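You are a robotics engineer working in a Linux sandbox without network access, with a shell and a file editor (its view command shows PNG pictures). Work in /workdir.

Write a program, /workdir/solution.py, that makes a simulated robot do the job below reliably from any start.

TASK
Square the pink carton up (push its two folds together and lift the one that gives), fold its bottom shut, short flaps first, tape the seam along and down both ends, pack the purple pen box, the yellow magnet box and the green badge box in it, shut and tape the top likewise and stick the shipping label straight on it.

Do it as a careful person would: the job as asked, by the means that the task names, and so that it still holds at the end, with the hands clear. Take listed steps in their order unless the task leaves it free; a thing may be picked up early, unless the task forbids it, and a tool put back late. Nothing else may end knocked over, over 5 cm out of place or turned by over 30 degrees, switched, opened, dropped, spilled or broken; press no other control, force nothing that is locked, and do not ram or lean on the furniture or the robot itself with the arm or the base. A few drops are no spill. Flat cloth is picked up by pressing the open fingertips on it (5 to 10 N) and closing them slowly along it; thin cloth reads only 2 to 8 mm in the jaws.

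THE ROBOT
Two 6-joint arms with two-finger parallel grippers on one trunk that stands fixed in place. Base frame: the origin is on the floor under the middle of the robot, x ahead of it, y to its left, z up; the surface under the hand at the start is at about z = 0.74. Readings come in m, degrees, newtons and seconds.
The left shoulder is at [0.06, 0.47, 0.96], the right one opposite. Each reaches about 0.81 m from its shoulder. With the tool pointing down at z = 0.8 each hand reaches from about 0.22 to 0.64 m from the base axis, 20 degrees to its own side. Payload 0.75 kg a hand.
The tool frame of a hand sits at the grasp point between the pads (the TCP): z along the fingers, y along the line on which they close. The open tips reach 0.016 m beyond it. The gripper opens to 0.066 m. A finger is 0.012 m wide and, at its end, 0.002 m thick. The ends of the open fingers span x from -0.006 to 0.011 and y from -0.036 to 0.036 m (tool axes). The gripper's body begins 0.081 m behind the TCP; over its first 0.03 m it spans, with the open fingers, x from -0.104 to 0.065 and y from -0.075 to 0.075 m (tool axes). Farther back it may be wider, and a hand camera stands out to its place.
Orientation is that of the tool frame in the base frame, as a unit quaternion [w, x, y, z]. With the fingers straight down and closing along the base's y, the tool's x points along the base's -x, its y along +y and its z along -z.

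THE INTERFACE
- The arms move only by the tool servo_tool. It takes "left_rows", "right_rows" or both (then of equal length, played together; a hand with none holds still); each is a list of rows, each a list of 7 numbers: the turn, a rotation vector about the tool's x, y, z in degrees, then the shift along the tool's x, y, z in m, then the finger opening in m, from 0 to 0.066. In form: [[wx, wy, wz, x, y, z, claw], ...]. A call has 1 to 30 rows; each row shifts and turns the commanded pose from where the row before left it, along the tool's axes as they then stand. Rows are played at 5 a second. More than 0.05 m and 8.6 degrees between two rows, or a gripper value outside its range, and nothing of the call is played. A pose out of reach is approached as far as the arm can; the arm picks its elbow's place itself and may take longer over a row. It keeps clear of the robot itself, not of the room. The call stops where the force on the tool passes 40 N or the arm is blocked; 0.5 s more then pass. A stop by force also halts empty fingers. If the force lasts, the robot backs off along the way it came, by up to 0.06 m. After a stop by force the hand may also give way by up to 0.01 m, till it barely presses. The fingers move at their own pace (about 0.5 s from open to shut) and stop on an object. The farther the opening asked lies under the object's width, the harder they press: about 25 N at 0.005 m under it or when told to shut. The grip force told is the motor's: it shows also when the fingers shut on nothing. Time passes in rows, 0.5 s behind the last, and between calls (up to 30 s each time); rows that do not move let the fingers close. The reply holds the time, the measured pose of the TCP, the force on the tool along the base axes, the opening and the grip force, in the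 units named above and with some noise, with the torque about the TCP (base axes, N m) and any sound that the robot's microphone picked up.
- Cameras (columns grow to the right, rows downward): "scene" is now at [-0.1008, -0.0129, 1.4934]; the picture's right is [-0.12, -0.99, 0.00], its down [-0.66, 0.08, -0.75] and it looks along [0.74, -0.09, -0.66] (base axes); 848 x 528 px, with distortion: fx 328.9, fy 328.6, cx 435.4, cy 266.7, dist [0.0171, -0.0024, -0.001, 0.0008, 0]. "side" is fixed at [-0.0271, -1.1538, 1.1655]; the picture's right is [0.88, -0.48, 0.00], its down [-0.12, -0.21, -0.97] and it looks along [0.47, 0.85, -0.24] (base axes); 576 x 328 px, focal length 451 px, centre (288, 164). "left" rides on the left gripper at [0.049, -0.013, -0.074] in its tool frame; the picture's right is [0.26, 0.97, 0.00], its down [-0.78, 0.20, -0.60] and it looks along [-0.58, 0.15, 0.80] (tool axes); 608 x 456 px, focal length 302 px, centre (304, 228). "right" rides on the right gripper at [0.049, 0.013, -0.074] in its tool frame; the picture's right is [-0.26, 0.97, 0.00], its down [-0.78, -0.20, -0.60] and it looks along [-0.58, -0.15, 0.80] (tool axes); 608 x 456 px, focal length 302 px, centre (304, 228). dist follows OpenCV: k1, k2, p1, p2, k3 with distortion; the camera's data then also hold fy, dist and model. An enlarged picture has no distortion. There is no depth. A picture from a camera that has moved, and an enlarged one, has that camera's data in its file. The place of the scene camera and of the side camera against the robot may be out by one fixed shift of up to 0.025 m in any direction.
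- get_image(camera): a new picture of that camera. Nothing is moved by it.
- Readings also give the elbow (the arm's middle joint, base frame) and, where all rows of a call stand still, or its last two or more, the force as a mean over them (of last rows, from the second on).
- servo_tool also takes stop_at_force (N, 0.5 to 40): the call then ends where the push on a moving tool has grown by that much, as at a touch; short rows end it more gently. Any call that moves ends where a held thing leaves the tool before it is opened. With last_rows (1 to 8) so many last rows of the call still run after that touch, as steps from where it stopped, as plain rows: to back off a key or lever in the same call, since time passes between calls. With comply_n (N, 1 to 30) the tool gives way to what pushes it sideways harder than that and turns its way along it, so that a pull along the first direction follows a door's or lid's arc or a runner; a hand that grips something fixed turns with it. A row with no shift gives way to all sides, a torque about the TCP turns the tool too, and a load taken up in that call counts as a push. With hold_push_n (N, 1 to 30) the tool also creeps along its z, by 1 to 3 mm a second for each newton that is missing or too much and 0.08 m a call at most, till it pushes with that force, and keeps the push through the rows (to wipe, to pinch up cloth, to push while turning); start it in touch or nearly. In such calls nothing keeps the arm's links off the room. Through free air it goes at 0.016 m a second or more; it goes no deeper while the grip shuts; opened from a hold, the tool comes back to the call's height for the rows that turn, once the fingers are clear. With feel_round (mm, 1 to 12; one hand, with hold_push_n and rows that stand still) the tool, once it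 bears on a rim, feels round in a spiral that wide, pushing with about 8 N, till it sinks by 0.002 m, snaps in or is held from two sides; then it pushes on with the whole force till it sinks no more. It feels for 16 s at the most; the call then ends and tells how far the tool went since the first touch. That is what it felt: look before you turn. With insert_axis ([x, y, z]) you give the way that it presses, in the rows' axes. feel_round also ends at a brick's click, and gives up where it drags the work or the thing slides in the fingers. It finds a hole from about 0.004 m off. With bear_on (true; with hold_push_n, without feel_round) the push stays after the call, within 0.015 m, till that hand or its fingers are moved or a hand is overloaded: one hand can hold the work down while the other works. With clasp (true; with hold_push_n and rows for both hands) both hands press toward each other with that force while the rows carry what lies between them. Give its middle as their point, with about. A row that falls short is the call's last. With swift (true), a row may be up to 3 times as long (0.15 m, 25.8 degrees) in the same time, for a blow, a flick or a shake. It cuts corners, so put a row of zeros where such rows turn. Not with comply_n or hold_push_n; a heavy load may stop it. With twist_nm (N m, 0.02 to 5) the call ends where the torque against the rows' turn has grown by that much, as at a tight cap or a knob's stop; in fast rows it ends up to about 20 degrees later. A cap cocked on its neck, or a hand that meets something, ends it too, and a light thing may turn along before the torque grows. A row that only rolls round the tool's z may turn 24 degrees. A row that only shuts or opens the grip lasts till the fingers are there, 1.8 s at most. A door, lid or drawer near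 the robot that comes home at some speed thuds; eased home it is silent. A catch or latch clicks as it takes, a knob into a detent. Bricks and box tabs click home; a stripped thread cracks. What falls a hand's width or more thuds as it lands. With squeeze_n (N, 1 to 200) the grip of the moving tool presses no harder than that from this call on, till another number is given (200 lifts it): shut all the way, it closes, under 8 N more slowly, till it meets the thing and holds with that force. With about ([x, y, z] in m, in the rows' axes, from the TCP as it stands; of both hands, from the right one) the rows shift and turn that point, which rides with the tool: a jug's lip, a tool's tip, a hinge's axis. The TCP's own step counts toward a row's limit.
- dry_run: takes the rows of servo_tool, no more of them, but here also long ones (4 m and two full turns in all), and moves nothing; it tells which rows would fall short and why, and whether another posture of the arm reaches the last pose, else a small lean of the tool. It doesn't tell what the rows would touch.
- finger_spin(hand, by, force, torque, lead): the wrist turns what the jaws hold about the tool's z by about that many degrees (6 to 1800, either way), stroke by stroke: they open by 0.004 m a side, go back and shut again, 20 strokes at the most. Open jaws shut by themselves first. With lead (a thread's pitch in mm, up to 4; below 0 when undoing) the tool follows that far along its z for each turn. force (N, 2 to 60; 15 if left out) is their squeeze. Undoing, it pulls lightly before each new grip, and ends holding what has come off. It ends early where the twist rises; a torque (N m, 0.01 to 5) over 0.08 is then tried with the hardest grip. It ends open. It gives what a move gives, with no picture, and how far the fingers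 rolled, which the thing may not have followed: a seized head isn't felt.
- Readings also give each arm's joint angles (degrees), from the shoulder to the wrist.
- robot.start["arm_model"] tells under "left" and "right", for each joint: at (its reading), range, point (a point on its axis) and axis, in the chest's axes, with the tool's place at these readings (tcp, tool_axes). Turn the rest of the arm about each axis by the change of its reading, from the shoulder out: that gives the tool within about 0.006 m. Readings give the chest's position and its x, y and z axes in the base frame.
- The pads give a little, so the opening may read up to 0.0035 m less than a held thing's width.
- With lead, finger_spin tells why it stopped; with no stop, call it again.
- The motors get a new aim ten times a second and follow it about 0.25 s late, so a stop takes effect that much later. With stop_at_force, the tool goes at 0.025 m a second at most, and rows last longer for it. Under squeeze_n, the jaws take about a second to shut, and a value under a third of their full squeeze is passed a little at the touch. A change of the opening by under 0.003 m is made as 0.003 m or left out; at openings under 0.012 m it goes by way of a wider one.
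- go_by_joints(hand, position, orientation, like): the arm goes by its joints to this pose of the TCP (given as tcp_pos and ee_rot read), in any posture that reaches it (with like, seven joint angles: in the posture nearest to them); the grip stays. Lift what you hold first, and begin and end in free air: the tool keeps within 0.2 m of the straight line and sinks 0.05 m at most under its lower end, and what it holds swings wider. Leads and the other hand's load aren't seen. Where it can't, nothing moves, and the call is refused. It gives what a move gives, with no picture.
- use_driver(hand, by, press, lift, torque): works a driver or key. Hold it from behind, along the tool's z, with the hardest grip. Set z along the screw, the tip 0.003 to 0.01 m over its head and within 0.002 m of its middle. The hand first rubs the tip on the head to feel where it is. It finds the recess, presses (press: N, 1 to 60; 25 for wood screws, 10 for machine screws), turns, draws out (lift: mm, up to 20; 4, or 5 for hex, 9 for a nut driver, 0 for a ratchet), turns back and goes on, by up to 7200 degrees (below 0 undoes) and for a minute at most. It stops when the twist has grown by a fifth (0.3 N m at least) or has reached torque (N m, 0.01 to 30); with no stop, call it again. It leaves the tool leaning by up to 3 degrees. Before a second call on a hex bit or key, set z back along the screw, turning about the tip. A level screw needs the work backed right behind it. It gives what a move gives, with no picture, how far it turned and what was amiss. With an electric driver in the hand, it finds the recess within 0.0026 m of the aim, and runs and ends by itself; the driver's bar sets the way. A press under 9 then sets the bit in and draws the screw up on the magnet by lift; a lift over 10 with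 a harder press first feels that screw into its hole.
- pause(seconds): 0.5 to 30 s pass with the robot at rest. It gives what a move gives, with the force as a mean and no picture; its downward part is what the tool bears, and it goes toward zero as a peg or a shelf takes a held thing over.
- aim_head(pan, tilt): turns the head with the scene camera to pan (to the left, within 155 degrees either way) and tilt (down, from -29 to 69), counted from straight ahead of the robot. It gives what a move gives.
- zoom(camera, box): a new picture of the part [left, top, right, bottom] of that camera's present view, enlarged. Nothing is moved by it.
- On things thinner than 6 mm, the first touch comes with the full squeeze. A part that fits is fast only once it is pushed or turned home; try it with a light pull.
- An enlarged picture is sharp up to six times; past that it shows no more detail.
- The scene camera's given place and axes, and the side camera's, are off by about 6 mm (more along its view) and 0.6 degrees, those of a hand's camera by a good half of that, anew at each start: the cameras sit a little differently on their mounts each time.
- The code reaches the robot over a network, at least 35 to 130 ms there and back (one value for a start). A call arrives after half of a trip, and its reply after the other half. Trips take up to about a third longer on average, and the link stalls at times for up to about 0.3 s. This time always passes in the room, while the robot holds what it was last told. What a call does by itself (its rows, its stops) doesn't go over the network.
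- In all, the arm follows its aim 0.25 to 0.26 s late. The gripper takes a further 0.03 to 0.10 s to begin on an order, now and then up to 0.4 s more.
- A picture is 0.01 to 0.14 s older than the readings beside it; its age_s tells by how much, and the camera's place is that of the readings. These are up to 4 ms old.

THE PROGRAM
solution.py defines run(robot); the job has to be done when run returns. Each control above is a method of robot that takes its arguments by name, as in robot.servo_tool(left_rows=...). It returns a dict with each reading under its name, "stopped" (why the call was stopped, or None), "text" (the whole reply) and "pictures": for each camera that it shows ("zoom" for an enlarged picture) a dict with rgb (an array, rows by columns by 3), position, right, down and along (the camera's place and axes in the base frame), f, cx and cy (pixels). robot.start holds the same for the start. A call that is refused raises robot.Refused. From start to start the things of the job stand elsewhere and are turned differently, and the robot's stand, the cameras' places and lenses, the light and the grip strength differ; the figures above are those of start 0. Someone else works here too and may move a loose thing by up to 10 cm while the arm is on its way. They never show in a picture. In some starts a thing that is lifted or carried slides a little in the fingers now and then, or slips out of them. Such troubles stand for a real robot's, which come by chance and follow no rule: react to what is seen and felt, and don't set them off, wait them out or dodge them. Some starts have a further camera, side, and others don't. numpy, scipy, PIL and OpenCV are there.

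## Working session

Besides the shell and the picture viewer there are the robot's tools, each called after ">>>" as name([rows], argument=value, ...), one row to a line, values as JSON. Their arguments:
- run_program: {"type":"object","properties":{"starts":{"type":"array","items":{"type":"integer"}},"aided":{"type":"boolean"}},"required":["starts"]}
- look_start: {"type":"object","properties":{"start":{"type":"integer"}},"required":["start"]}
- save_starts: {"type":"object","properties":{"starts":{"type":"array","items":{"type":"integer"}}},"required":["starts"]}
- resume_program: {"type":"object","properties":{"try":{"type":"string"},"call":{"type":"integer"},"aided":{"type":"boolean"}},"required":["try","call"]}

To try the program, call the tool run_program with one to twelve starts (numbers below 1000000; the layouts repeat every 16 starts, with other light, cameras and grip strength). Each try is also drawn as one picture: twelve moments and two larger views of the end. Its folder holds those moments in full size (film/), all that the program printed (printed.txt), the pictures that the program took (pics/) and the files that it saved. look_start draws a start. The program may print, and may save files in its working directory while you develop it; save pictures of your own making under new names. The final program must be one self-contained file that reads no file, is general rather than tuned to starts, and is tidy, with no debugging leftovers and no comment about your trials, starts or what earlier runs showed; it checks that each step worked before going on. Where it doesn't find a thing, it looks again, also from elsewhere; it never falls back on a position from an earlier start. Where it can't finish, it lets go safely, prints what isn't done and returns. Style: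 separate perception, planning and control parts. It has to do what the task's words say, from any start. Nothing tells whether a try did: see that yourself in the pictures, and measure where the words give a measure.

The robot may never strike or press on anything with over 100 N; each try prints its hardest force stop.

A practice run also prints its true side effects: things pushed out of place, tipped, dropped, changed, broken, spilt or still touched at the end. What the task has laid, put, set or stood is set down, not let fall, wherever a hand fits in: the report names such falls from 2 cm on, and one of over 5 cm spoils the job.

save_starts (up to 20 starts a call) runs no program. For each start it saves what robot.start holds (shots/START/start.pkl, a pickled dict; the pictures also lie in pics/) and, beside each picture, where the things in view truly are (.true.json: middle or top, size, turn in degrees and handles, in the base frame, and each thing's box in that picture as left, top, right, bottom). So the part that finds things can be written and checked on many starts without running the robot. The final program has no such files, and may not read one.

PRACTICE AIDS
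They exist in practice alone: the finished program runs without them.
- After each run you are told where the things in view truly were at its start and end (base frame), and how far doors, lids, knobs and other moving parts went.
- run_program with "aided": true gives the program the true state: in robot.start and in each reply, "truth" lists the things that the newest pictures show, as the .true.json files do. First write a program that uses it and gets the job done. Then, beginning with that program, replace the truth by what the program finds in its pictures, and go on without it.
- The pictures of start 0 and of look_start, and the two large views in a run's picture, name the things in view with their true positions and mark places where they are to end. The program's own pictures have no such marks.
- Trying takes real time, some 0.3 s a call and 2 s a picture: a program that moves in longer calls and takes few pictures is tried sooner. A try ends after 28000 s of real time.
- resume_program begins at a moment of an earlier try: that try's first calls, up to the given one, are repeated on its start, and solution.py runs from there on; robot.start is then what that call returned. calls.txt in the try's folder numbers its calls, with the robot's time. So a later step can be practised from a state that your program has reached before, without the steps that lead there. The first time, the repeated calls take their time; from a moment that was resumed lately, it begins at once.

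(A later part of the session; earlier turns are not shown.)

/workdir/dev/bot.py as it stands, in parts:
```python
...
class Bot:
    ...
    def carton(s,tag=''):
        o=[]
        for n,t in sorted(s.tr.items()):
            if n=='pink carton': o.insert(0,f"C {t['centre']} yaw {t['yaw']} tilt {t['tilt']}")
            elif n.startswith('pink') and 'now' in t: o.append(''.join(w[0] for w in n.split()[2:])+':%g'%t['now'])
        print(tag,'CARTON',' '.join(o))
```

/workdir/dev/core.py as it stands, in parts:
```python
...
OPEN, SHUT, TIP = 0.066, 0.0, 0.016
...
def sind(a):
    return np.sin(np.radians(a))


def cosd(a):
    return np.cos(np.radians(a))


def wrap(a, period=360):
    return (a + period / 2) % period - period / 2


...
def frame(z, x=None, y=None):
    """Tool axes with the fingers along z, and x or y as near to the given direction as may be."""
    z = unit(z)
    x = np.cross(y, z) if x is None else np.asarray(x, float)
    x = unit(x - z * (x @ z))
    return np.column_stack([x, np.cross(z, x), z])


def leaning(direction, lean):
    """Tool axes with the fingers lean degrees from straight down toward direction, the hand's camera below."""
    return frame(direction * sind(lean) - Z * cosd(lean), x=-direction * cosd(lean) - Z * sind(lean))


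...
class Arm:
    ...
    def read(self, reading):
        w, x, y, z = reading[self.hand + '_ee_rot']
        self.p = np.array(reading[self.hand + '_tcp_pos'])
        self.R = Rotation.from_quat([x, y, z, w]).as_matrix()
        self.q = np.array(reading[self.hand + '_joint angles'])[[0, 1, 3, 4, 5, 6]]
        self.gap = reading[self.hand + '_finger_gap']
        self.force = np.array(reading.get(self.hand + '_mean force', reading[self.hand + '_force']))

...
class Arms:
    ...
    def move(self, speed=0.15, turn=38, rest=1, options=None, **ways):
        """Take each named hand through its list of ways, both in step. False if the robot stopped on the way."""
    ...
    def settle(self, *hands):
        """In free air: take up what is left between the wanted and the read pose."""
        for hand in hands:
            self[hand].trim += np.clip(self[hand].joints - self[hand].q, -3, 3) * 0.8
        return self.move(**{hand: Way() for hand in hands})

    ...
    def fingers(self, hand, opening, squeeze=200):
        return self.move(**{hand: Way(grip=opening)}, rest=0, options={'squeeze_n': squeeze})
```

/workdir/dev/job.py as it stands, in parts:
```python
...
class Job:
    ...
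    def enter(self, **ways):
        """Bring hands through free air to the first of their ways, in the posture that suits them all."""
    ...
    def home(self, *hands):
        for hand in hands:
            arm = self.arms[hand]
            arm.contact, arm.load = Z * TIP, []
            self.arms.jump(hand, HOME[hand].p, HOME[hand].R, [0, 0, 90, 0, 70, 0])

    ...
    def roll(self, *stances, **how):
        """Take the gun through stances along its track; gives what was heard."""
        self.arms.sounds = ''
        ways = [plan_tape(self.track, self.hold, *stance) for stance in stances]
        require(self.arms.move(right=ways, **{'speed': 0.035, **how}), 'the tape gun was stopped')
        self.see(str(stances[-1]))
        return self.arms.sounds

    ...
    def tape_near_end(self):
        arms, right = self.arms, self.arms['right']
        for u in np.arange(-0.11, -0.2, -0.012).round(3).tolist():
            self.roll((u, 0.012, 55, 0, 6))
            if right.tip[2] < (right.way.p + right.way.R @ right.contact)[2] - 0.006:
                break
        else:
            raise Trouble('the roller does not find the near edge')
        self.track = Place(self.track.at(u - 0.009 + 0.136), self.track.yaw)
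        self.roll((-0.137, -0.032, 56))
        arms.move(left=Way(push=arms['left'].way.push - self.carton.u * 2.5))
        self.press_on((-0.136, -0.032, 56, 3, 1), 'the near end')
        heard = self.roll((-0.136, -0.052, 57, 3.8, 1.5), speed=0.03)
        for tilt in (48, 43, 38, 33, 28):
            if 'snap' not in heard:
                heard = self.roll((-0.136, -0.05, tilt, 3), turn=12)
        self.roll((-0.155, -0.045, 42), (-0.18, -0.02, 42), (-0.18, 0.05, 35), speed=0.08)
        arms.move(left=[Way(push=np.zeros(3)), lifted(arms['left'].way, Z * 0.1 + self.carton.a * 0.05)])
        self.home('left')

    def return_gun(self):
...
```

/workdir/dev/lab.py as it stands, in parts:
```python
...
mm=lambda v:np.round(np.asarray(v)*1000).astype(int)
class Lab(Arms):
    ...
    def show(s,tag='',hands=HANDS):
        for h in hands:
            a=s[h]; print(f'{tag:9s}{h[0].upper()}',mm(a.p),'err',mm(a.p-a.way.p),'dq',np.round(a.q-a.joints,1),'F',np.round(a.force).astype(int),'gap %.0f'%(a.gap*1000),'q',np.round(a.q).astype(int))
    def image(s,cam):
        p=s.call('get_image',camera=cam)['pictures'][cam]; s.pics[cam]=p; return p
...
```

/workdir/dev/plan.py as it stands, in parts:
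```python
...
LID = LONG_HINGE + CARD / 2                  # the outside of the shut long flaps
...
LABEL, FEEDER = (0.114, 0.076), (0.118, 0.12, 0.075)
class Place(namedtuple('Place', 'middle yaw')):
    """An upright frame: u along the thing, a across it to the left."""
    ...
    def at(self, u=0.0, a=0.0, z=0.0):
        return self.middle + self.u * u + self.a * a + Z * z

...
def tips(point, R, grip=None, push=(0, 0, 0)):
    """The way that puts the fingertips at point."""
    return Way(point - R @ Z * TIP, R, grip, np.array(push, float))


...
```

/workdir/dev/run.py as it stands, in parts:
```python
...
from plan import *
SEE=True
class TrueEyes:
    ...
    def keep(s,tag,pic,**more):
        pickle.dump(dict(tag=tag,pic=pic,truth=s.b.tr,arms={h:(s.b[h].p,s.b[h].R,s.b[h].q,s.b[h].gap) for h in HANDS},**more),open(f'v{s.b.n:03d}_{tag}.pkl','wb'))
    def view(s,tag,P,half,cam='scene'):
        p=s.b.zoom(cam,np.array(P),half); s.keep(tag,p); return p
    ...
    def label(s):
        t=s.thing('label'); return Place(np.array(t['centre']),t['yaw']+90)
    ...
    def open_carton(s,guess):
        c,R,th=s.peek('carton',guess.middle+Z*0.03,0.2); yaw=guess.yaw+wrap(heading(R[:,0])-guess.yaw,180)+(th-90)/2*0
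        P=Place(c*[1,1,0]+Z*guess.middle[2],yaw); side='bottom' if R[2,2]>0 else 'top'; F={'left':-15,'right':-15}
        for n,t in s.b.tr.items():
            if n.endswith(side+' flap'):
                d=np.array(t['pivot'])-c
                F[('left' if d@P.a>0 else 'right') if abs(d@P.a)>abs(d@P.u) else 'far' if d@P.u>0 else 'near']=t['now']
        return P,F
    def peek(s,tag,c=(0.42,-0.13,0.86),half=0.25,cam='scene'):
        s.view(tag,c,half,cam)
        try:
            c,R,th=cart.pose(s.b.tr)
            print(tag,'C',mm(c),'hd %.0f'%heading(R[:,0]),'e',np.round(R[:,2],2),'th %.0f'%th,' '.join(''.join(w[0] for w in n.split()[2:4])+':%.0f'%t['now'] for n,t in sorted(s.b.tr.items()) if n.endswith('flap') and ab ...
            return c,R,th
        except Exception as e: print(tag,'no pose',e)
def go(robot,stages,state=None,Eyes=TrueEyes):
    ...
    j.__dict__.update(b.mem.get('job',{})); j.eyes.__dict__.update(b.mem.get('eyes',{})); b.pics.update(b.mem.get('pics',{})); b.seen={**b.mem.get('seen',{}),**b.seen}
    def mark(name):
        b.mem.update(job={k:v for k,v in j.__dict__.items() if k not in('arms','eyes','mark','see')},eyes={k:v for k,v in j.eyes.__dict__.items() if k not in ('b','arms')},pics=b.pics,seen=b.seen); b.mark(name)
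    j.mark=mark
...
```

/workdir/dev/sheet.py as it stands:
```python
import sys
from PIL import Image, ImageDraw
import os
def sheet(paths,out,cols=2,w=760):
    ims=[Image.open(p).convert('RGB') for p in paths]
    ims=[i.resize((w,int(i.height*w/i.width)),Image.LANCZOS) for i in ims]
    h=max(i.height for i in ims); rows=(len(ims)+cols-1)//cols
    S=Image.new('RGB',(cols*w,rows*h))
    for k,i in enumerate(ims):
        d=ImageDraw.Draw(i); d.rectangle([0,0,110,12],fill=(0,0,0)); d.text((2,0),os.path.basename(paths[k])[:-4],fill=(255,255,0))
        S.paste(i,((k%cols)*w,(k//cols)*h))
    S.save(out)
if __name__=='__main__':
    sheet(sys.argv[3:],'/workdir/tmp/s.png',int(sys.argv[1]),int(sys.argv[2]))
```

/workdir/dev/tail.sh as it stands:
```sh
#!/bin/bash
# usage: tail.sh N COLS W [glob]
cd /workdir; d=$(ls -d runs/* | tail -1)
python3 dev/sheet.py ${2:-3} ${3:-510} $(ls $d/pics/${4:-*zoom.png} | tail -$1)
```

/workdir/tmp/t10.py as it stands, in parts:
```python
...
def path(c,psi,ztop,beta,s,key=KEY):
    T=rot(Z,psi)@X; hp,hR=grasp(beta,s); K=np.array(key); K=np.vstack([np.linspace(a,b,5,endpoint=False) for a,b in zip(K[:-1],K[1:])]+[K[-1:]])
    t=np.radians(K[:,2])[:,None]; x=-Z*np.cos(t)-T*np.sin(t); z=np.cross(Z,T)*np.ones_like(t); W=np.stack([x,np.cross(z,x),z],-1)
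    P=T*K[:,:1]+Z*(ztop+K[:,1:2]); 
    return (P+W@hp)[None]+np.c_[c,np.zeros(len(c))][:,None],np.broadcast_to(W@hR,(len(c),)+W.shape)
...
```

```bash
cd /workdir; python3 dev/sheet.py 3 510 runs/002_start0/pics/0*zoom.png
```

```text
(no output)
```

View /workdir/tmp/s.png

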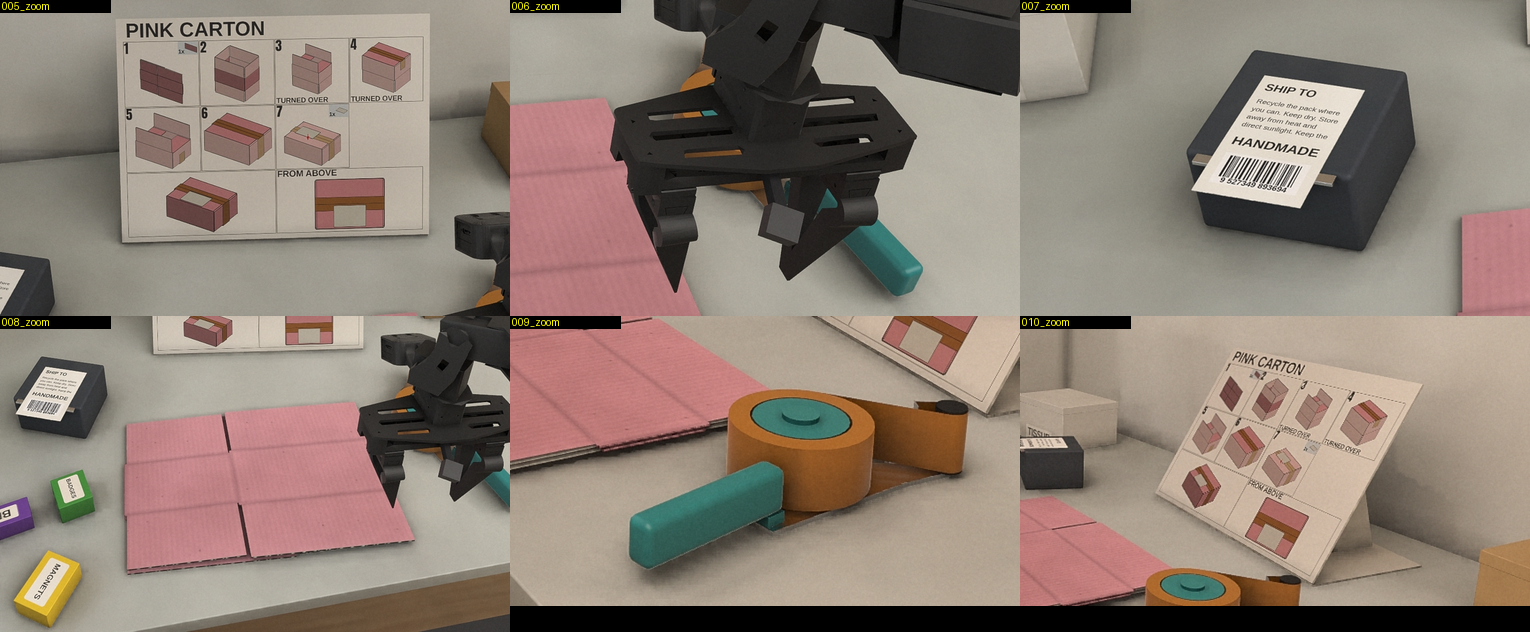

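```bash
cd /workdir; python3 - <<'E'
import cv2
im=cv2.imread('runs/002_start0/pics/005_zoom.png'); print(im.shape)
c=im[170:400,190:720]; cv2.imwrite('tmp/s.png',cv2.resize(c,None,fx=2.8,fy=2.8,interpolation=cv2.INTER_CUBIC))
E
```

```text
(527, 848, 3)
```

View /workdir/tmp/s.png

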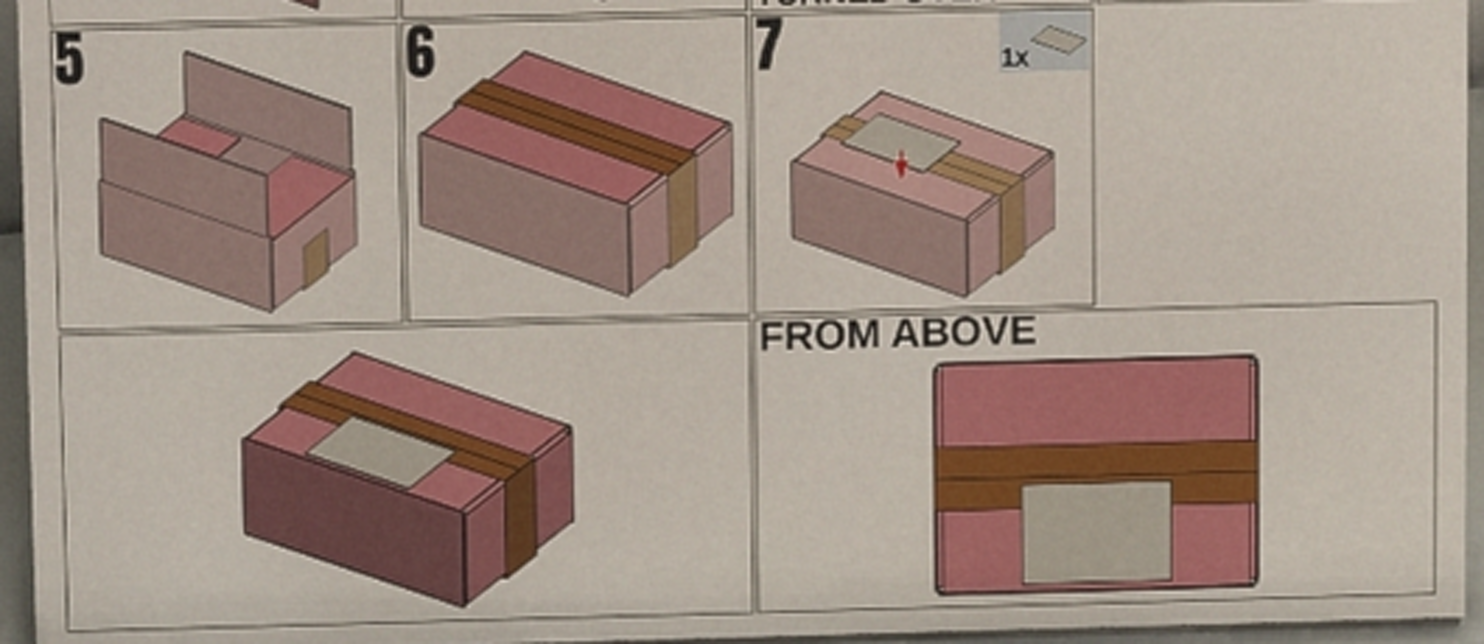

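```bash
cd /workdir; cat >> dev/plan.py <<'E'


def plan_label_grip(label, u, z, tilt, grip=None):
    """The left hand's fingertips above and under a label, u from its near end."""
    return tips(label.at(u - LABEL[0] / 2, 0, z), frame(label.u * cosd(tilt) - Z * sind(tilt), x=-label.a), grip)
E
cat > solution.py <<'E'
import sys; sys.path.insert(0,'/workdir/dev')
from run import *
def lab(s):
    for n,t in s.arms.tr.items():
        if 'shipping' in n: print('   label',mm(t['centre']),t['yaw'],t['tilt'],mm(t['foot_top_z']),mm(t['size']))
def peel(self):
    arms=self.arms; label=self.label
    def see(tag,c):
        self.eyes.view(tag,c,0.13,'side'); self.eyes.view(tag,c,0.13); arms.show(tag,['left']); lab(self)
    ways=[plan_label_grip(label,*s) for s in ((-0.04,0.08,18,0.03),(-0.03,0,18,0.03),(0.016,0,18))]
    spot=Place(self.carton.at(0,-0.04,LID),self.carton.yaw)
    self.enter(left=ways+[plan_label_grip(spot,0.016,0.1,18),plan_label_grip(spot,0.016,0.0,30)])
    arms.move(left=ways[1]); arms.settle('left'); self.eyes.keep('label',arms.image('left'))
    arms.move(left=ways[2],speed=0.04); arms.settle('left')
    arms.fingers('left',SHUT); see('pinch',label.middle)
    arms.move(left=plan_label_grip(label,0.016,0.03,18),speed=0.04); see('up',label.middle)
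    arms.move(left=plan_label_grip(label,0.0,0.08,18),speed=0.04); see('up2',label.middle)
    arms.move(left=plan_label_grip(label,-0.1,0.12,18),speed=0.06); see('up3',label.at(-.1,0,.1))
def run(robot): go(robot,[peel],'/workdir/runs/086_start15/return_gun.pkl')
E
```

```text
(no output)
```

>>> resume_program(try="086_start15", call=415, aided=true)

```text
start 15: the program ran to its end; ended at 797 s after 20 calls; force stops 0; side effects: order label is still touched; picture: runs/087_start15/film.png
truly, at the start (base frame, m): pink carton middle [0.47, -0.105, 0.742], turned -90.0 degrees; purple pen box middle [0.453, 0.189, 0.755], turned 16.0 degrees; pink carton inside top [0.425, -0.105, 0.828], turned -90.0 degrees; yellow magnet box middle [0.379, 0.06, 0.756], turned 91.0 degrees; green badge box middle [0.477, 0.059, 0.758], turned 7.0 degrees; shipping label middle [0.6, 0.12, 0.815], turned -90.0 degrees; pink carton back bottom flap middle [0.376, -0.275, 0.752], turned to 0.0 degrees (shut 90.0, open 0.0); pink carton front bottom flap middle [0.376, -0.105, 0.742], turned to 0.0 degrees (shut 90.0, open 0.0); pink carton left bottom flap middle [0.38, -0.07, 0.749], turned to 0.0 degrees (shut 90.0, open 0.0); pink carton back wall middle [0.47, -0.275, 0.752], turned to 178.0 degrees (shut 90.0, open 0.0); pink carton right bottom flap middle [0.38, -0.31, 0.745], turned to -0.0 degrees (shut 90.0, open 0.0); pink carton left wall middle [0.47, -0.07, 0.749], turned to 2.0 degrees (shut 90.0, open 0.0); pink carton right wall middle [0.47, -0.31, 0.745], turned to 2.0 degrees (shut 90.0, open 0.0); pink carton back top flap middle [0.564, -0.275, 0.752], turned to 0.0 degrees (shut 90.0, open 0.0); pink carton front top flap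 middle [0.564, -0.105, 0.742], turned to 0.0 degrees (shut 90.0, open 0.0); pink carton left top flap middle [0.56, -0.07, 0.749], turned to 0.0 degrees (shut 90.0, open 0.0)
truly, at the end (base frame, m): pink carton middle [0.37, -0.182, 0.792], turned 158.0 degrees; green badge box middle [0.385, 0.447, 0.758], turned -26.0 degrees; shipping label middle [0.475, 0.121, 0.907], turned -89.0 degrees; pink carton back wall middle [0.435, -0.021, 0.792], turned to 89.4 degrees (shut 90.0, open 0.0); pink carton back top flap middle [0.419, -0.061, 0.843], turned to 90.3 degrees (shut 90.0, open 0.0); pink carton right top flap middle [0.329, -0.073, 0.839], turned to 90.0 degrees (shut 90.0, open 0.0); label feeder middle [0.626, 0.12, 0.777], turned -90.0 degrees; pink carton right wall middle [0.289, -0.057, 0.792], turned to 90.6 degrees (shut 90.0, open 0.0); pink carton left top flap middle [0.476, -0.13, 0.836], turned to 94.6 degrees (shut 90.0, open 0.0); pink carton front top flap middle [0.385, -0.142, 0.843], turned to 90.2 degrees (shut 90.0, open 0.0); pink carton left wall middle [0.516, -0.146, 0.792], turned to 90.6 degrees (shut 90.0, open 0.0); teal tape gun middle [0.508, -0.502, 0.769], turned 11.0 degrees
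truly, parts that move: pink carton back bottom flap turns from 90 (shut) to 0 (open) degrees: 0 at the start, 0 to 0 on the way, 0 at the end; pink carton front bottom flap turns from 90 (shut) to 0 (open) degrees: 0 at the start, 0 to 0 on the way, 0 at the end; pink carton left bottom flap turns from 90 (shut) to 0 (open) degrees: 0 at the start, 0 to 0 on the way, 0 at the end; pink carton back wall turns from 90 (shut) to 0 (open) degrees: 178 at the start, 89.4 to 178 on the way, 89.4 at the end; pink carton right bottom flap turns from 90 (shut) to 0 (open) degrees: -0 at the start, -0 to -0 on the way, -0 at the end; pink carton left wall turns from 90 (shut) to 0 (open) degrees: 2 at the start, 2 to 90.6 on the way, 90.6 at the end; pink carton right wall turns from 90 (shut) to 0 (open) degrees: 2 at the start, 2 to 90.6 on the way, 90.6 at the end; pink carton back top flap turns from 90 (shut) to 0 (open) degrees: 0 at the start, 0 to 90.3 on the way, 90.3 at the end
   room left 18
pinch    L [544 120 826] err [ 1 -1  6] dq [ 0.1 -0.4  0.1 -0.7 -0.7 -0.4] F [-8  5  8] gap 1 q [ 50  48  92  69 -52  51]
   label [601 120 820] -90.0 0 [815 826] [ 76 114   0]
up       L [542 123 843] err [-2  3 -7] dq [ 0.   0.5  0.4 -0.1 -0.3  0.6] F [ 2 -3 -3] gap 0 q [ 50  45  93  72 -50  48]
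   label [598 124 830] -89.0 15 [815 845] [ 76 114   0]
up2      L [525 122 893] err [-3  2 -7] dq [ 0.2  0.5  0.3  0.4 -0.1  0.1] F [ 2 -2 -2] gap 0 q [ 52  37  96  77 -50  41]
   label [574 121 864] -89.0 34 [833 895] [ 76 114   0]
up3      L [426 122 936] err [-2  2 -4] dq [ 0.1  0.3  0.3  0.1 -0.3  0.5] F [ 1 -3 -1] gap 0 q [ 63  24 110  85 -59  42]
   label [475 121 907] -89.0 34 [876 938] [ 76 114   0]
MARK peel call 435 t 797.1
```

```bash
cd /workdir; python3 dev/sheet.py 3 510 $(ls runs/087_start15/pics/*.png | grep -v 000_)
```

```text
(no output)
```

View /workdir/tmp/s.png

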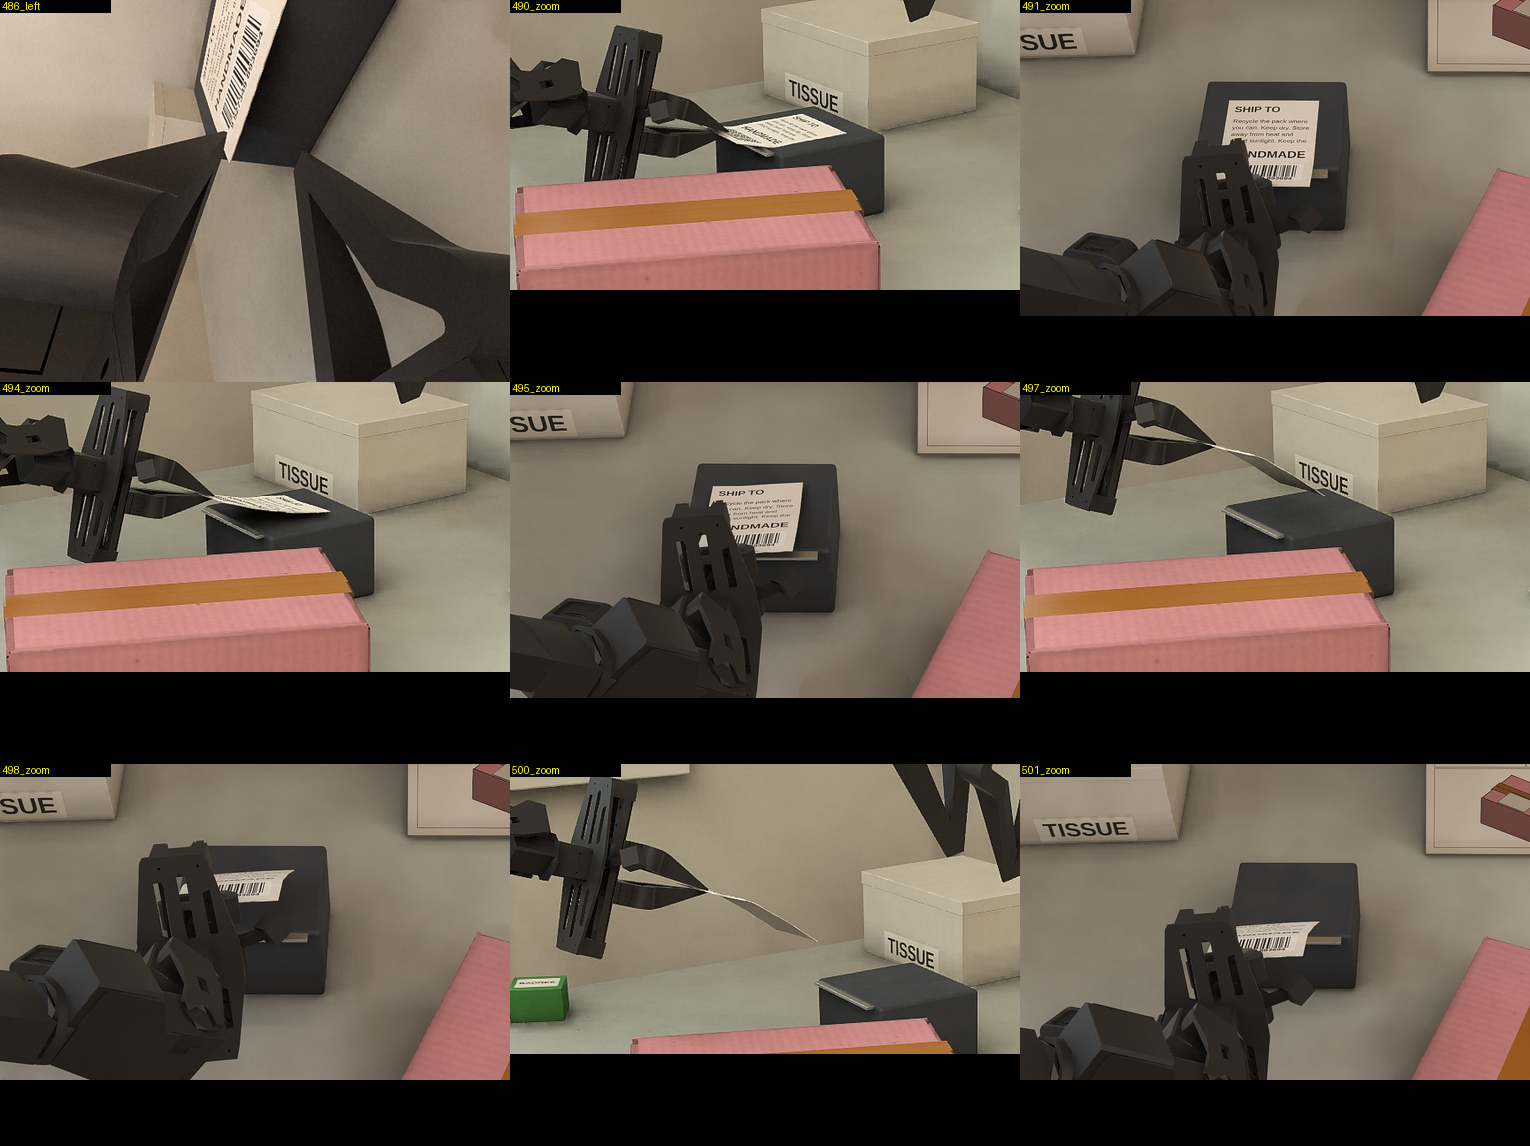

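```bash
cd /workdir; cat >> dev/plan.py <<'E'


def plan_smoothing(label, u, above, force=0.0):
    return tips(label.at(u, 0, above), leaning(label.u, -15), 0.045, -Z * force)
E
cat > solution.py <<'E'
import sys; sys.path.insert(0,'/workdir/dev')
from run import *
def lab(s):
    c=s.carton
    for n,t in s.arms.tr.items():
        if 'shipping' in n: print('   label',mm(np.array([c.u,c.a,Z])@(t['centre']-c.at(z=LID))),round(wrap(t['yaw']+90-c.yaw),1),t['tilt'],mm(t['foot_top_z']))
def lay(self):
    arms=self.arms
    self.carton=self.eyes.open_carton(self.carton)[0]
    spot=Place(self.carton.at(0,-0.04,LID),self.carton.yaw)
    def see(tag,h='left'):
        self.eyes.view(tag,spot.middle,0.11,'side'); arms.show(tag,[h]); lab(self)
    arms.move(left=[plan_label_grip(spot,0.03,0.16,18),plan_label_grip(spot,0.028,0.08,18)]); arms.settle('left'); see('over')
    arms.move(left=plan_label_grip(spot,0.028,0.056,18),speed=0.03); see('touch')
    arms.move(left=[plan_label_grip(spot,0.018,0.035,22),plan_label_grip(spot,0.013,0.012,28)],speed=0.03); see('low')
    self.enter(right=[plan_smoothing(spot,0.04,0.08),plan_smoothing(spot,-0.04,0)])
    arms.move(right=[plan_smoothing(spot,0.04,0.015),plan_smoothing(spot,0.04,0,6)],speed=0.06); see('far','right')
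    arms.move(right=[plan_smoothing(spot,0.04,0.012),plan_smoothing(spot,0.005,0.012),plan_smoothing(spot,0.005,0,6)],speed=0.06); see('mid','right')
    arms.move(left=plan_label_grip(spot,0.013,0.016,28,0.016),rest=3); see('open')
    arms.move(left=plan_label_grip(spot,-0.03,0.025,28),speed=0.04); see('back')
    arms.move(left=plan_label_grip(spot,-0.05,0.12,35)); self.home('left')
    arms.move(right=[plan_smoothing(spot,0.005,0.015),plan_smoothing(spot,-0.04,0.02),plan_smoothing(spot,-0.04,0,6)],speed=0.06); see('near','right')
    arms.move(right=[plan_smoothing(spot,-0.04,0.01),plan_smoothing(spot,-0.04,0.1)]); self.home('right'); self.eyes.peek('end',spot.middle,.15); lab(self)
def run(robot): go(robot,[lay],'/workdir/runs/087_start15/peel.pkl')
E
```

```text
(no output)
```

>>> resume_program(try="087_start15", call=435, aided=true)

```text
start 15: the program ran to its end; ended at 831 s after 26 calls; force stops 0; side effects: none; picture: runs/088_start15/film.png
truly, at the start (base frame, m): pink carton middle [0.47, -0.105, 0.742], turned -90.0 degrees; purple pen box middle [0.453, 0.189, 0.755], turned 16.0 degrees; pink carton inside top [0.425, -0.105, 0.828], turned -90.0 degrees; yellow magnet box middle [0.379, 0.06, 0.756], turned 91.0 degrees; green badge box middle [0.477, 0.059, 0.758], turned 7.0 degrees; shipping label middle [0.6, 0.12, 0.815], turned -90.0 degrees; pink carton back bottom flap middle [0.376, -0.275, 0.752], turned to 0.0 degrees (shut 90.0, open 0.0); pink carton front bottom flap middle [0.376, -0.105, 0.742], turned to 0.0 degrees (shut 90.0, open 0.0); pink carton left bottom flap middle [0.38, -0.07, 0.749], turned to 0.0 degrees (shut 90.0, open 0.0); pink carton back wall middle [0.47, -0.275, 0.752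], turned to 178.0 degrees (shut 90.0, open 0.0); pink carton right bottom flap middle [0.38, -0.31, 0.745], turned to -0.0 degrees (shut 90.0, open 0.0); pink carton left wall middle [0.47, -0.07, 0.749], turned to 2.0 degrees (shut 90.0, open 0.0); pink carton right wall middle [0.47, -0.31, 0.745], turned to 2.0 degrees (shut 90.0, open 0.0); pink carton back top flap middle [0.564, -0.275, 0.752], turned to 0.0 degrees (shut 90.0, open 0.0); pink carton front top flap middle [0.564, -0.105, 0.742], turned to 0.0 degrees (shut 90.0, open 0.0); pink carton left top flap middle [0.56, -0.07, 0.749], turned to 0.0 degrees (shut 90.0, open 0.0)
truly, at the end (base frame, m): pink carton middle [0.369, -0.181, 0.792], turned 158.0 degrees; green badge box middle [0.385, 0.447, 0.758], turned -26.0 degrees; shipping label middle [0.378, -0.141, 0.845], turned -110.0 degrees; teal tape gun middle [0.508, -0.502, 0.769], turned 11.0 degrees; pink carton front top flap middle [0.385, -0.141, 0.843], turned to 90.2 degrees (shut 90.0, open 0.0); pink carton left top flap middle [0.476, -0.129, 0.836], turned to 94.6 degrees (shut 90.0, open 0.0)
truly, parts that move: pink carton back bottom flap turns from 90 (shut) to 0 (open) degrees: 0 at the start, 0 to 0 on the way, 0 at the end; pink carton front bottom flap turns from 90 (shut) to 0 (open) degrees: 0 at the start, 0 to 90 on the way, 90 at the end; pink carton left bottom flap turns from 90 (shut) to 0 (open) degrees: 0 at the start, 0 to 0 on the way, 0 at the end; pink carton back wall turns from 90 (shut) to 0 (open) degrees: 178 at the start, 89.4 to 178 on the way, 89.4 at the end; pink carton right bottom flap turns from 90 (shut) to 0 (open) degrees: -0 at the start, -0 to 89.7 on the way, 89.7 at the end; pink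 carton left wall turns from 90 (shut) to 0 (open) degrees: 2 at the start, 2 to 90.6 on the way, 90.6 at the end; pink carton right wall turns from 90 (shut) to 0 (open) degrees: 2 at the start, 2 to 90.6 on the way, 90.6 at the end; pink carton back top flap turns from 90 (shut) to 0 (open) degrees: 0 at the start, 0 to 90.3 on the way, 90.2 at the end
carton C [ 402 -101  792] hd 159 e [-0.  0. -1.] th 91 bt:90 ft:90 lt:95 rb:90 rt:90
over     L [ 344 -123  929] err [-3 -1 -3] dq [ 0.3  0.1  0.3 -0.   0.1  0.4] F [0 0 1] gap 0 q [ 78  48  67  95 -53  18]
   label [  1 -46  51] 0.4 34 [866 929]
touch    L [ 345 -123  908] err [-2 -1  0] dq [ 0.3  0.1 -0.1  0.1 -0.3 -0.2] F [0 0 0] gap 0 q [ 78  50  67  93 -53  21]
   label [  2 -46  31] 1.4 34 [847 909]
low      L [ 331 -119  867] err [-3 -2  1] dq [ 0.2  0.1 -0.3  0.6 -0.1 -0.7] F [-2  4  1] gap 0 q [ 78  51  67 104 -50  14]
   label [ -6 -46  10] 1.4 5 [844 869]
   room right 36
far      R [ 428 -156  861] err [-1 -1 -2] dq [ 0.1  0.1  0.1 -0.2  0.   0.2] F [-1 -1  9] gap 45 q [36 38 73 13 78 53]
   label [ -6 -46   9] 1.4 4 [844 867]
mid      R [ 398 -144  860] err [ 1 -2 -2] dq [-0.2  0.2  0.1 -0.2  0.   0.1] F [ 2  0 11] gap 45 q [39 34 79 13 75 56]
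   label [ -5 -46   9] 1.4 3 [844 867]
open     L [ 333 -120  868] err [-1 -2 -3] dq [ 0.   0.7 -0.8  0.3  0.2 -0.6] F [ 0 -1 -1] gap 16 q [ 78  51  67 105 -50  14]
   label [ -7 -45   5] 1.4 0 [844 859]
back     L [ 295 -101  874] err [ 1  1 -6] dq [-0.1  0.8 -0.4  0.3 -0.2 -0.6] F [ 1 -4 -2] gap 16 q [ 82  46  75 103 -52  19]
   label [ -8 -46   0] 1.4 0 [844 849]
near     R [ 354 -128  859] err [-1 -3 -3] dq [-0.   0.2  0.4 -0.2 -0.1  0.1] F [0 0 8] gap 45 q [44 31 86 14 71 59]
   label [ -8 -46  -2] 1.4 0 [844 846]
end C [ 402 -100  792] hd 158 e [ 0.  0. -1.] th 90 ft:90 lt:95
   label [ -8 -46  -2] 1.4 0 [844 846]
MARK lay call 461 t 830.9
```

```bash
cd /workdir; dev/tail.sh 9 3 510
```

```text
(no output)
```

View /workdir/tmp/s.png

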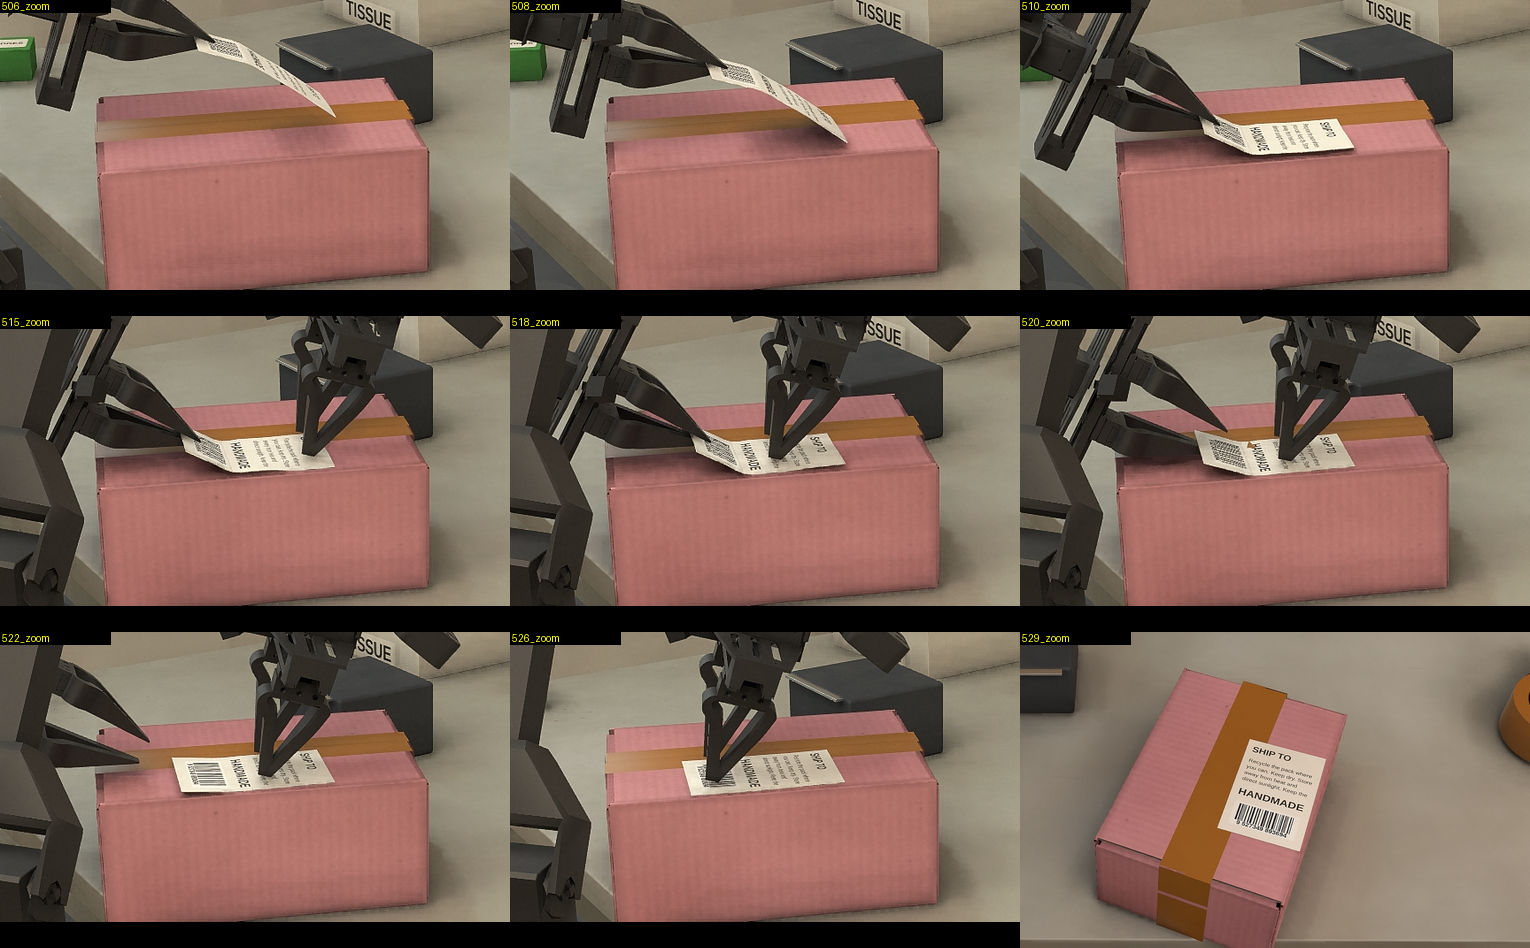

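```bash
cd /workdir
cat >> dev/job.py <<'E'

    def take_label(self):
        arms = self.arms
        self.carton = self.eyes.open_carton(self.carton)[0]
        self.label = label = self.eyes.label()
        take = [plan_label_grip(label, u, z, 18, 0.03) for u, z in ((-0.04, 0.08), (-0.03, 0), (0.012, 0))]
        peel = [plan_label_grip(label, u, z, 18) for u, z in ((0.012, 0.03), (0, 0.08), (-0.06, 0.14))]
        self.enter(left=take + peel + plan_laying(self.carton))
        arms.move(left=take[1])
        arms.settle('left')
        self.eyes.keep('label', arms.image('left'))
        arms.move(left=take[2], speed=0.04)
        arms.fingers('left', SHUT)
        arms.show('pinch', ['left'])
        arms.move(left=peel, speed=0.05)

    def stick_label(self):
        arms, lay, spot = self.arms, plan_laying(self.carton), label_spot(self.carton)

        def press(*us):
            for u in us:
                arms.move(right=[plan_smoothing(spot, u, *step) for step in ((0.018,), (0, 6), (0, 6))], speed=0.06)
                if u != 0:
                    arms.move(right=plan_smoothing(spot, u, 0.018), rest=0)

        arms.move(left=lay[:2])
        arms.settle('left')
        self.eyes.peek('label', spot.middle, 0.15)
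        arms.move(left=lay[2:5], speed=0.03)
        self.enter(right=[plan_smoothing(spot, 0.04, 0.08), plan_smoothing(spot, -0.04, 0)])
        press(0.04, 0)
        arms.move(left=lay[5], rest=3)
        arms.move(left=lay[6], speed=0.04)
        arms.move(left=lay[7])
        self.home('left')
        arms.move(right=plan_smoothing(spot, 0, 0.018), rest=0)
        press(-0.04)
        arms.move(right=plan_smoothing(spot, -0.04, 0.1))
        self.home('right')
        self.eyes.peek('end', self.carton.middle, 0.16)
E
python3 - <<'E'
s=open('/workdir/dev/plan.py').read()
s=s.replace("""def plan_smoothing(""",'''def label_spot(carton):
    return Place(carton.at(0, -0.039, LID), carton.yaw)


def plan_laying(carton):
    """The drooping label's free end touches down first; then the hand sinks, lets go and draws back."""
    return [plan_label_grip(label_spot(carton), *stance) for stance in (
        (0.03, 0.15, 18), (0.03, 0.08, 18), (0.03, 0.056, 18), (0.02, 0.035, 22), (0.015, 0.012, 28),
        (0.015, 0.016, 28, 0.016), (-0.03, 0.025, 28), (-0.05, 0.12, 35))]


def plan_smoothing(''')
open('/workdir/dev/plan.py','w').write(s)
s=open('/workdir/dev/job.py').read()
s=s.replace("heard = self.roll((-0.136, -0.052, 57, 3.8, 1.5), speed=0.03)","heard = self.roll((-0.136, -0.061, 58, 4.2, 1.5), speed=0.03)")
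s=s.replace("heard = self.roll((-0.136, -0.05, tilt, 3), turn=12)","heard = self.roll((-0.136, -0.059, tilt, 3), turn=12)")
s=s.replace("self.roll((-0.155, -0.045, 42), ","self.roll((-0.155, -0.052, 42), ")
open('/workdir/dev/job.py','w').write(s)
s=open('/workdir/dev/run.py').read()
s=s.replace("SEE=True","SEE=False")
s+='''SEAL='to_side shut_short to_work shut_long take_gun tape_far_end tape_top tape_near_end return_gun'.split()
ALL='survey clear_table place_flat square overbend stand_up'.split()+SEAL+'turn_over spread_flaps pack'.split()+SEAL+['take_label','stick_label']
'''
s=s.replace("        mark(name)\n","        done=j.__dict__.setdefault('done',[]); done.append(name); mark(name+('2' if done.count(name)>1 else ''))\n")
open('/workdir/dev/run.py','w').write(s)
E
cat > solution.py <<'E'
import sys; sys.path.insert(0,'/workdir/dev')
from run import *
def run(robot): go(robot,ALL)
E
nproc; free -g
```

```text
2
               total        used        free      shared  buff/cache   available
Mem:               3           0           3           0           0           3
Swap:              0           0           0
```

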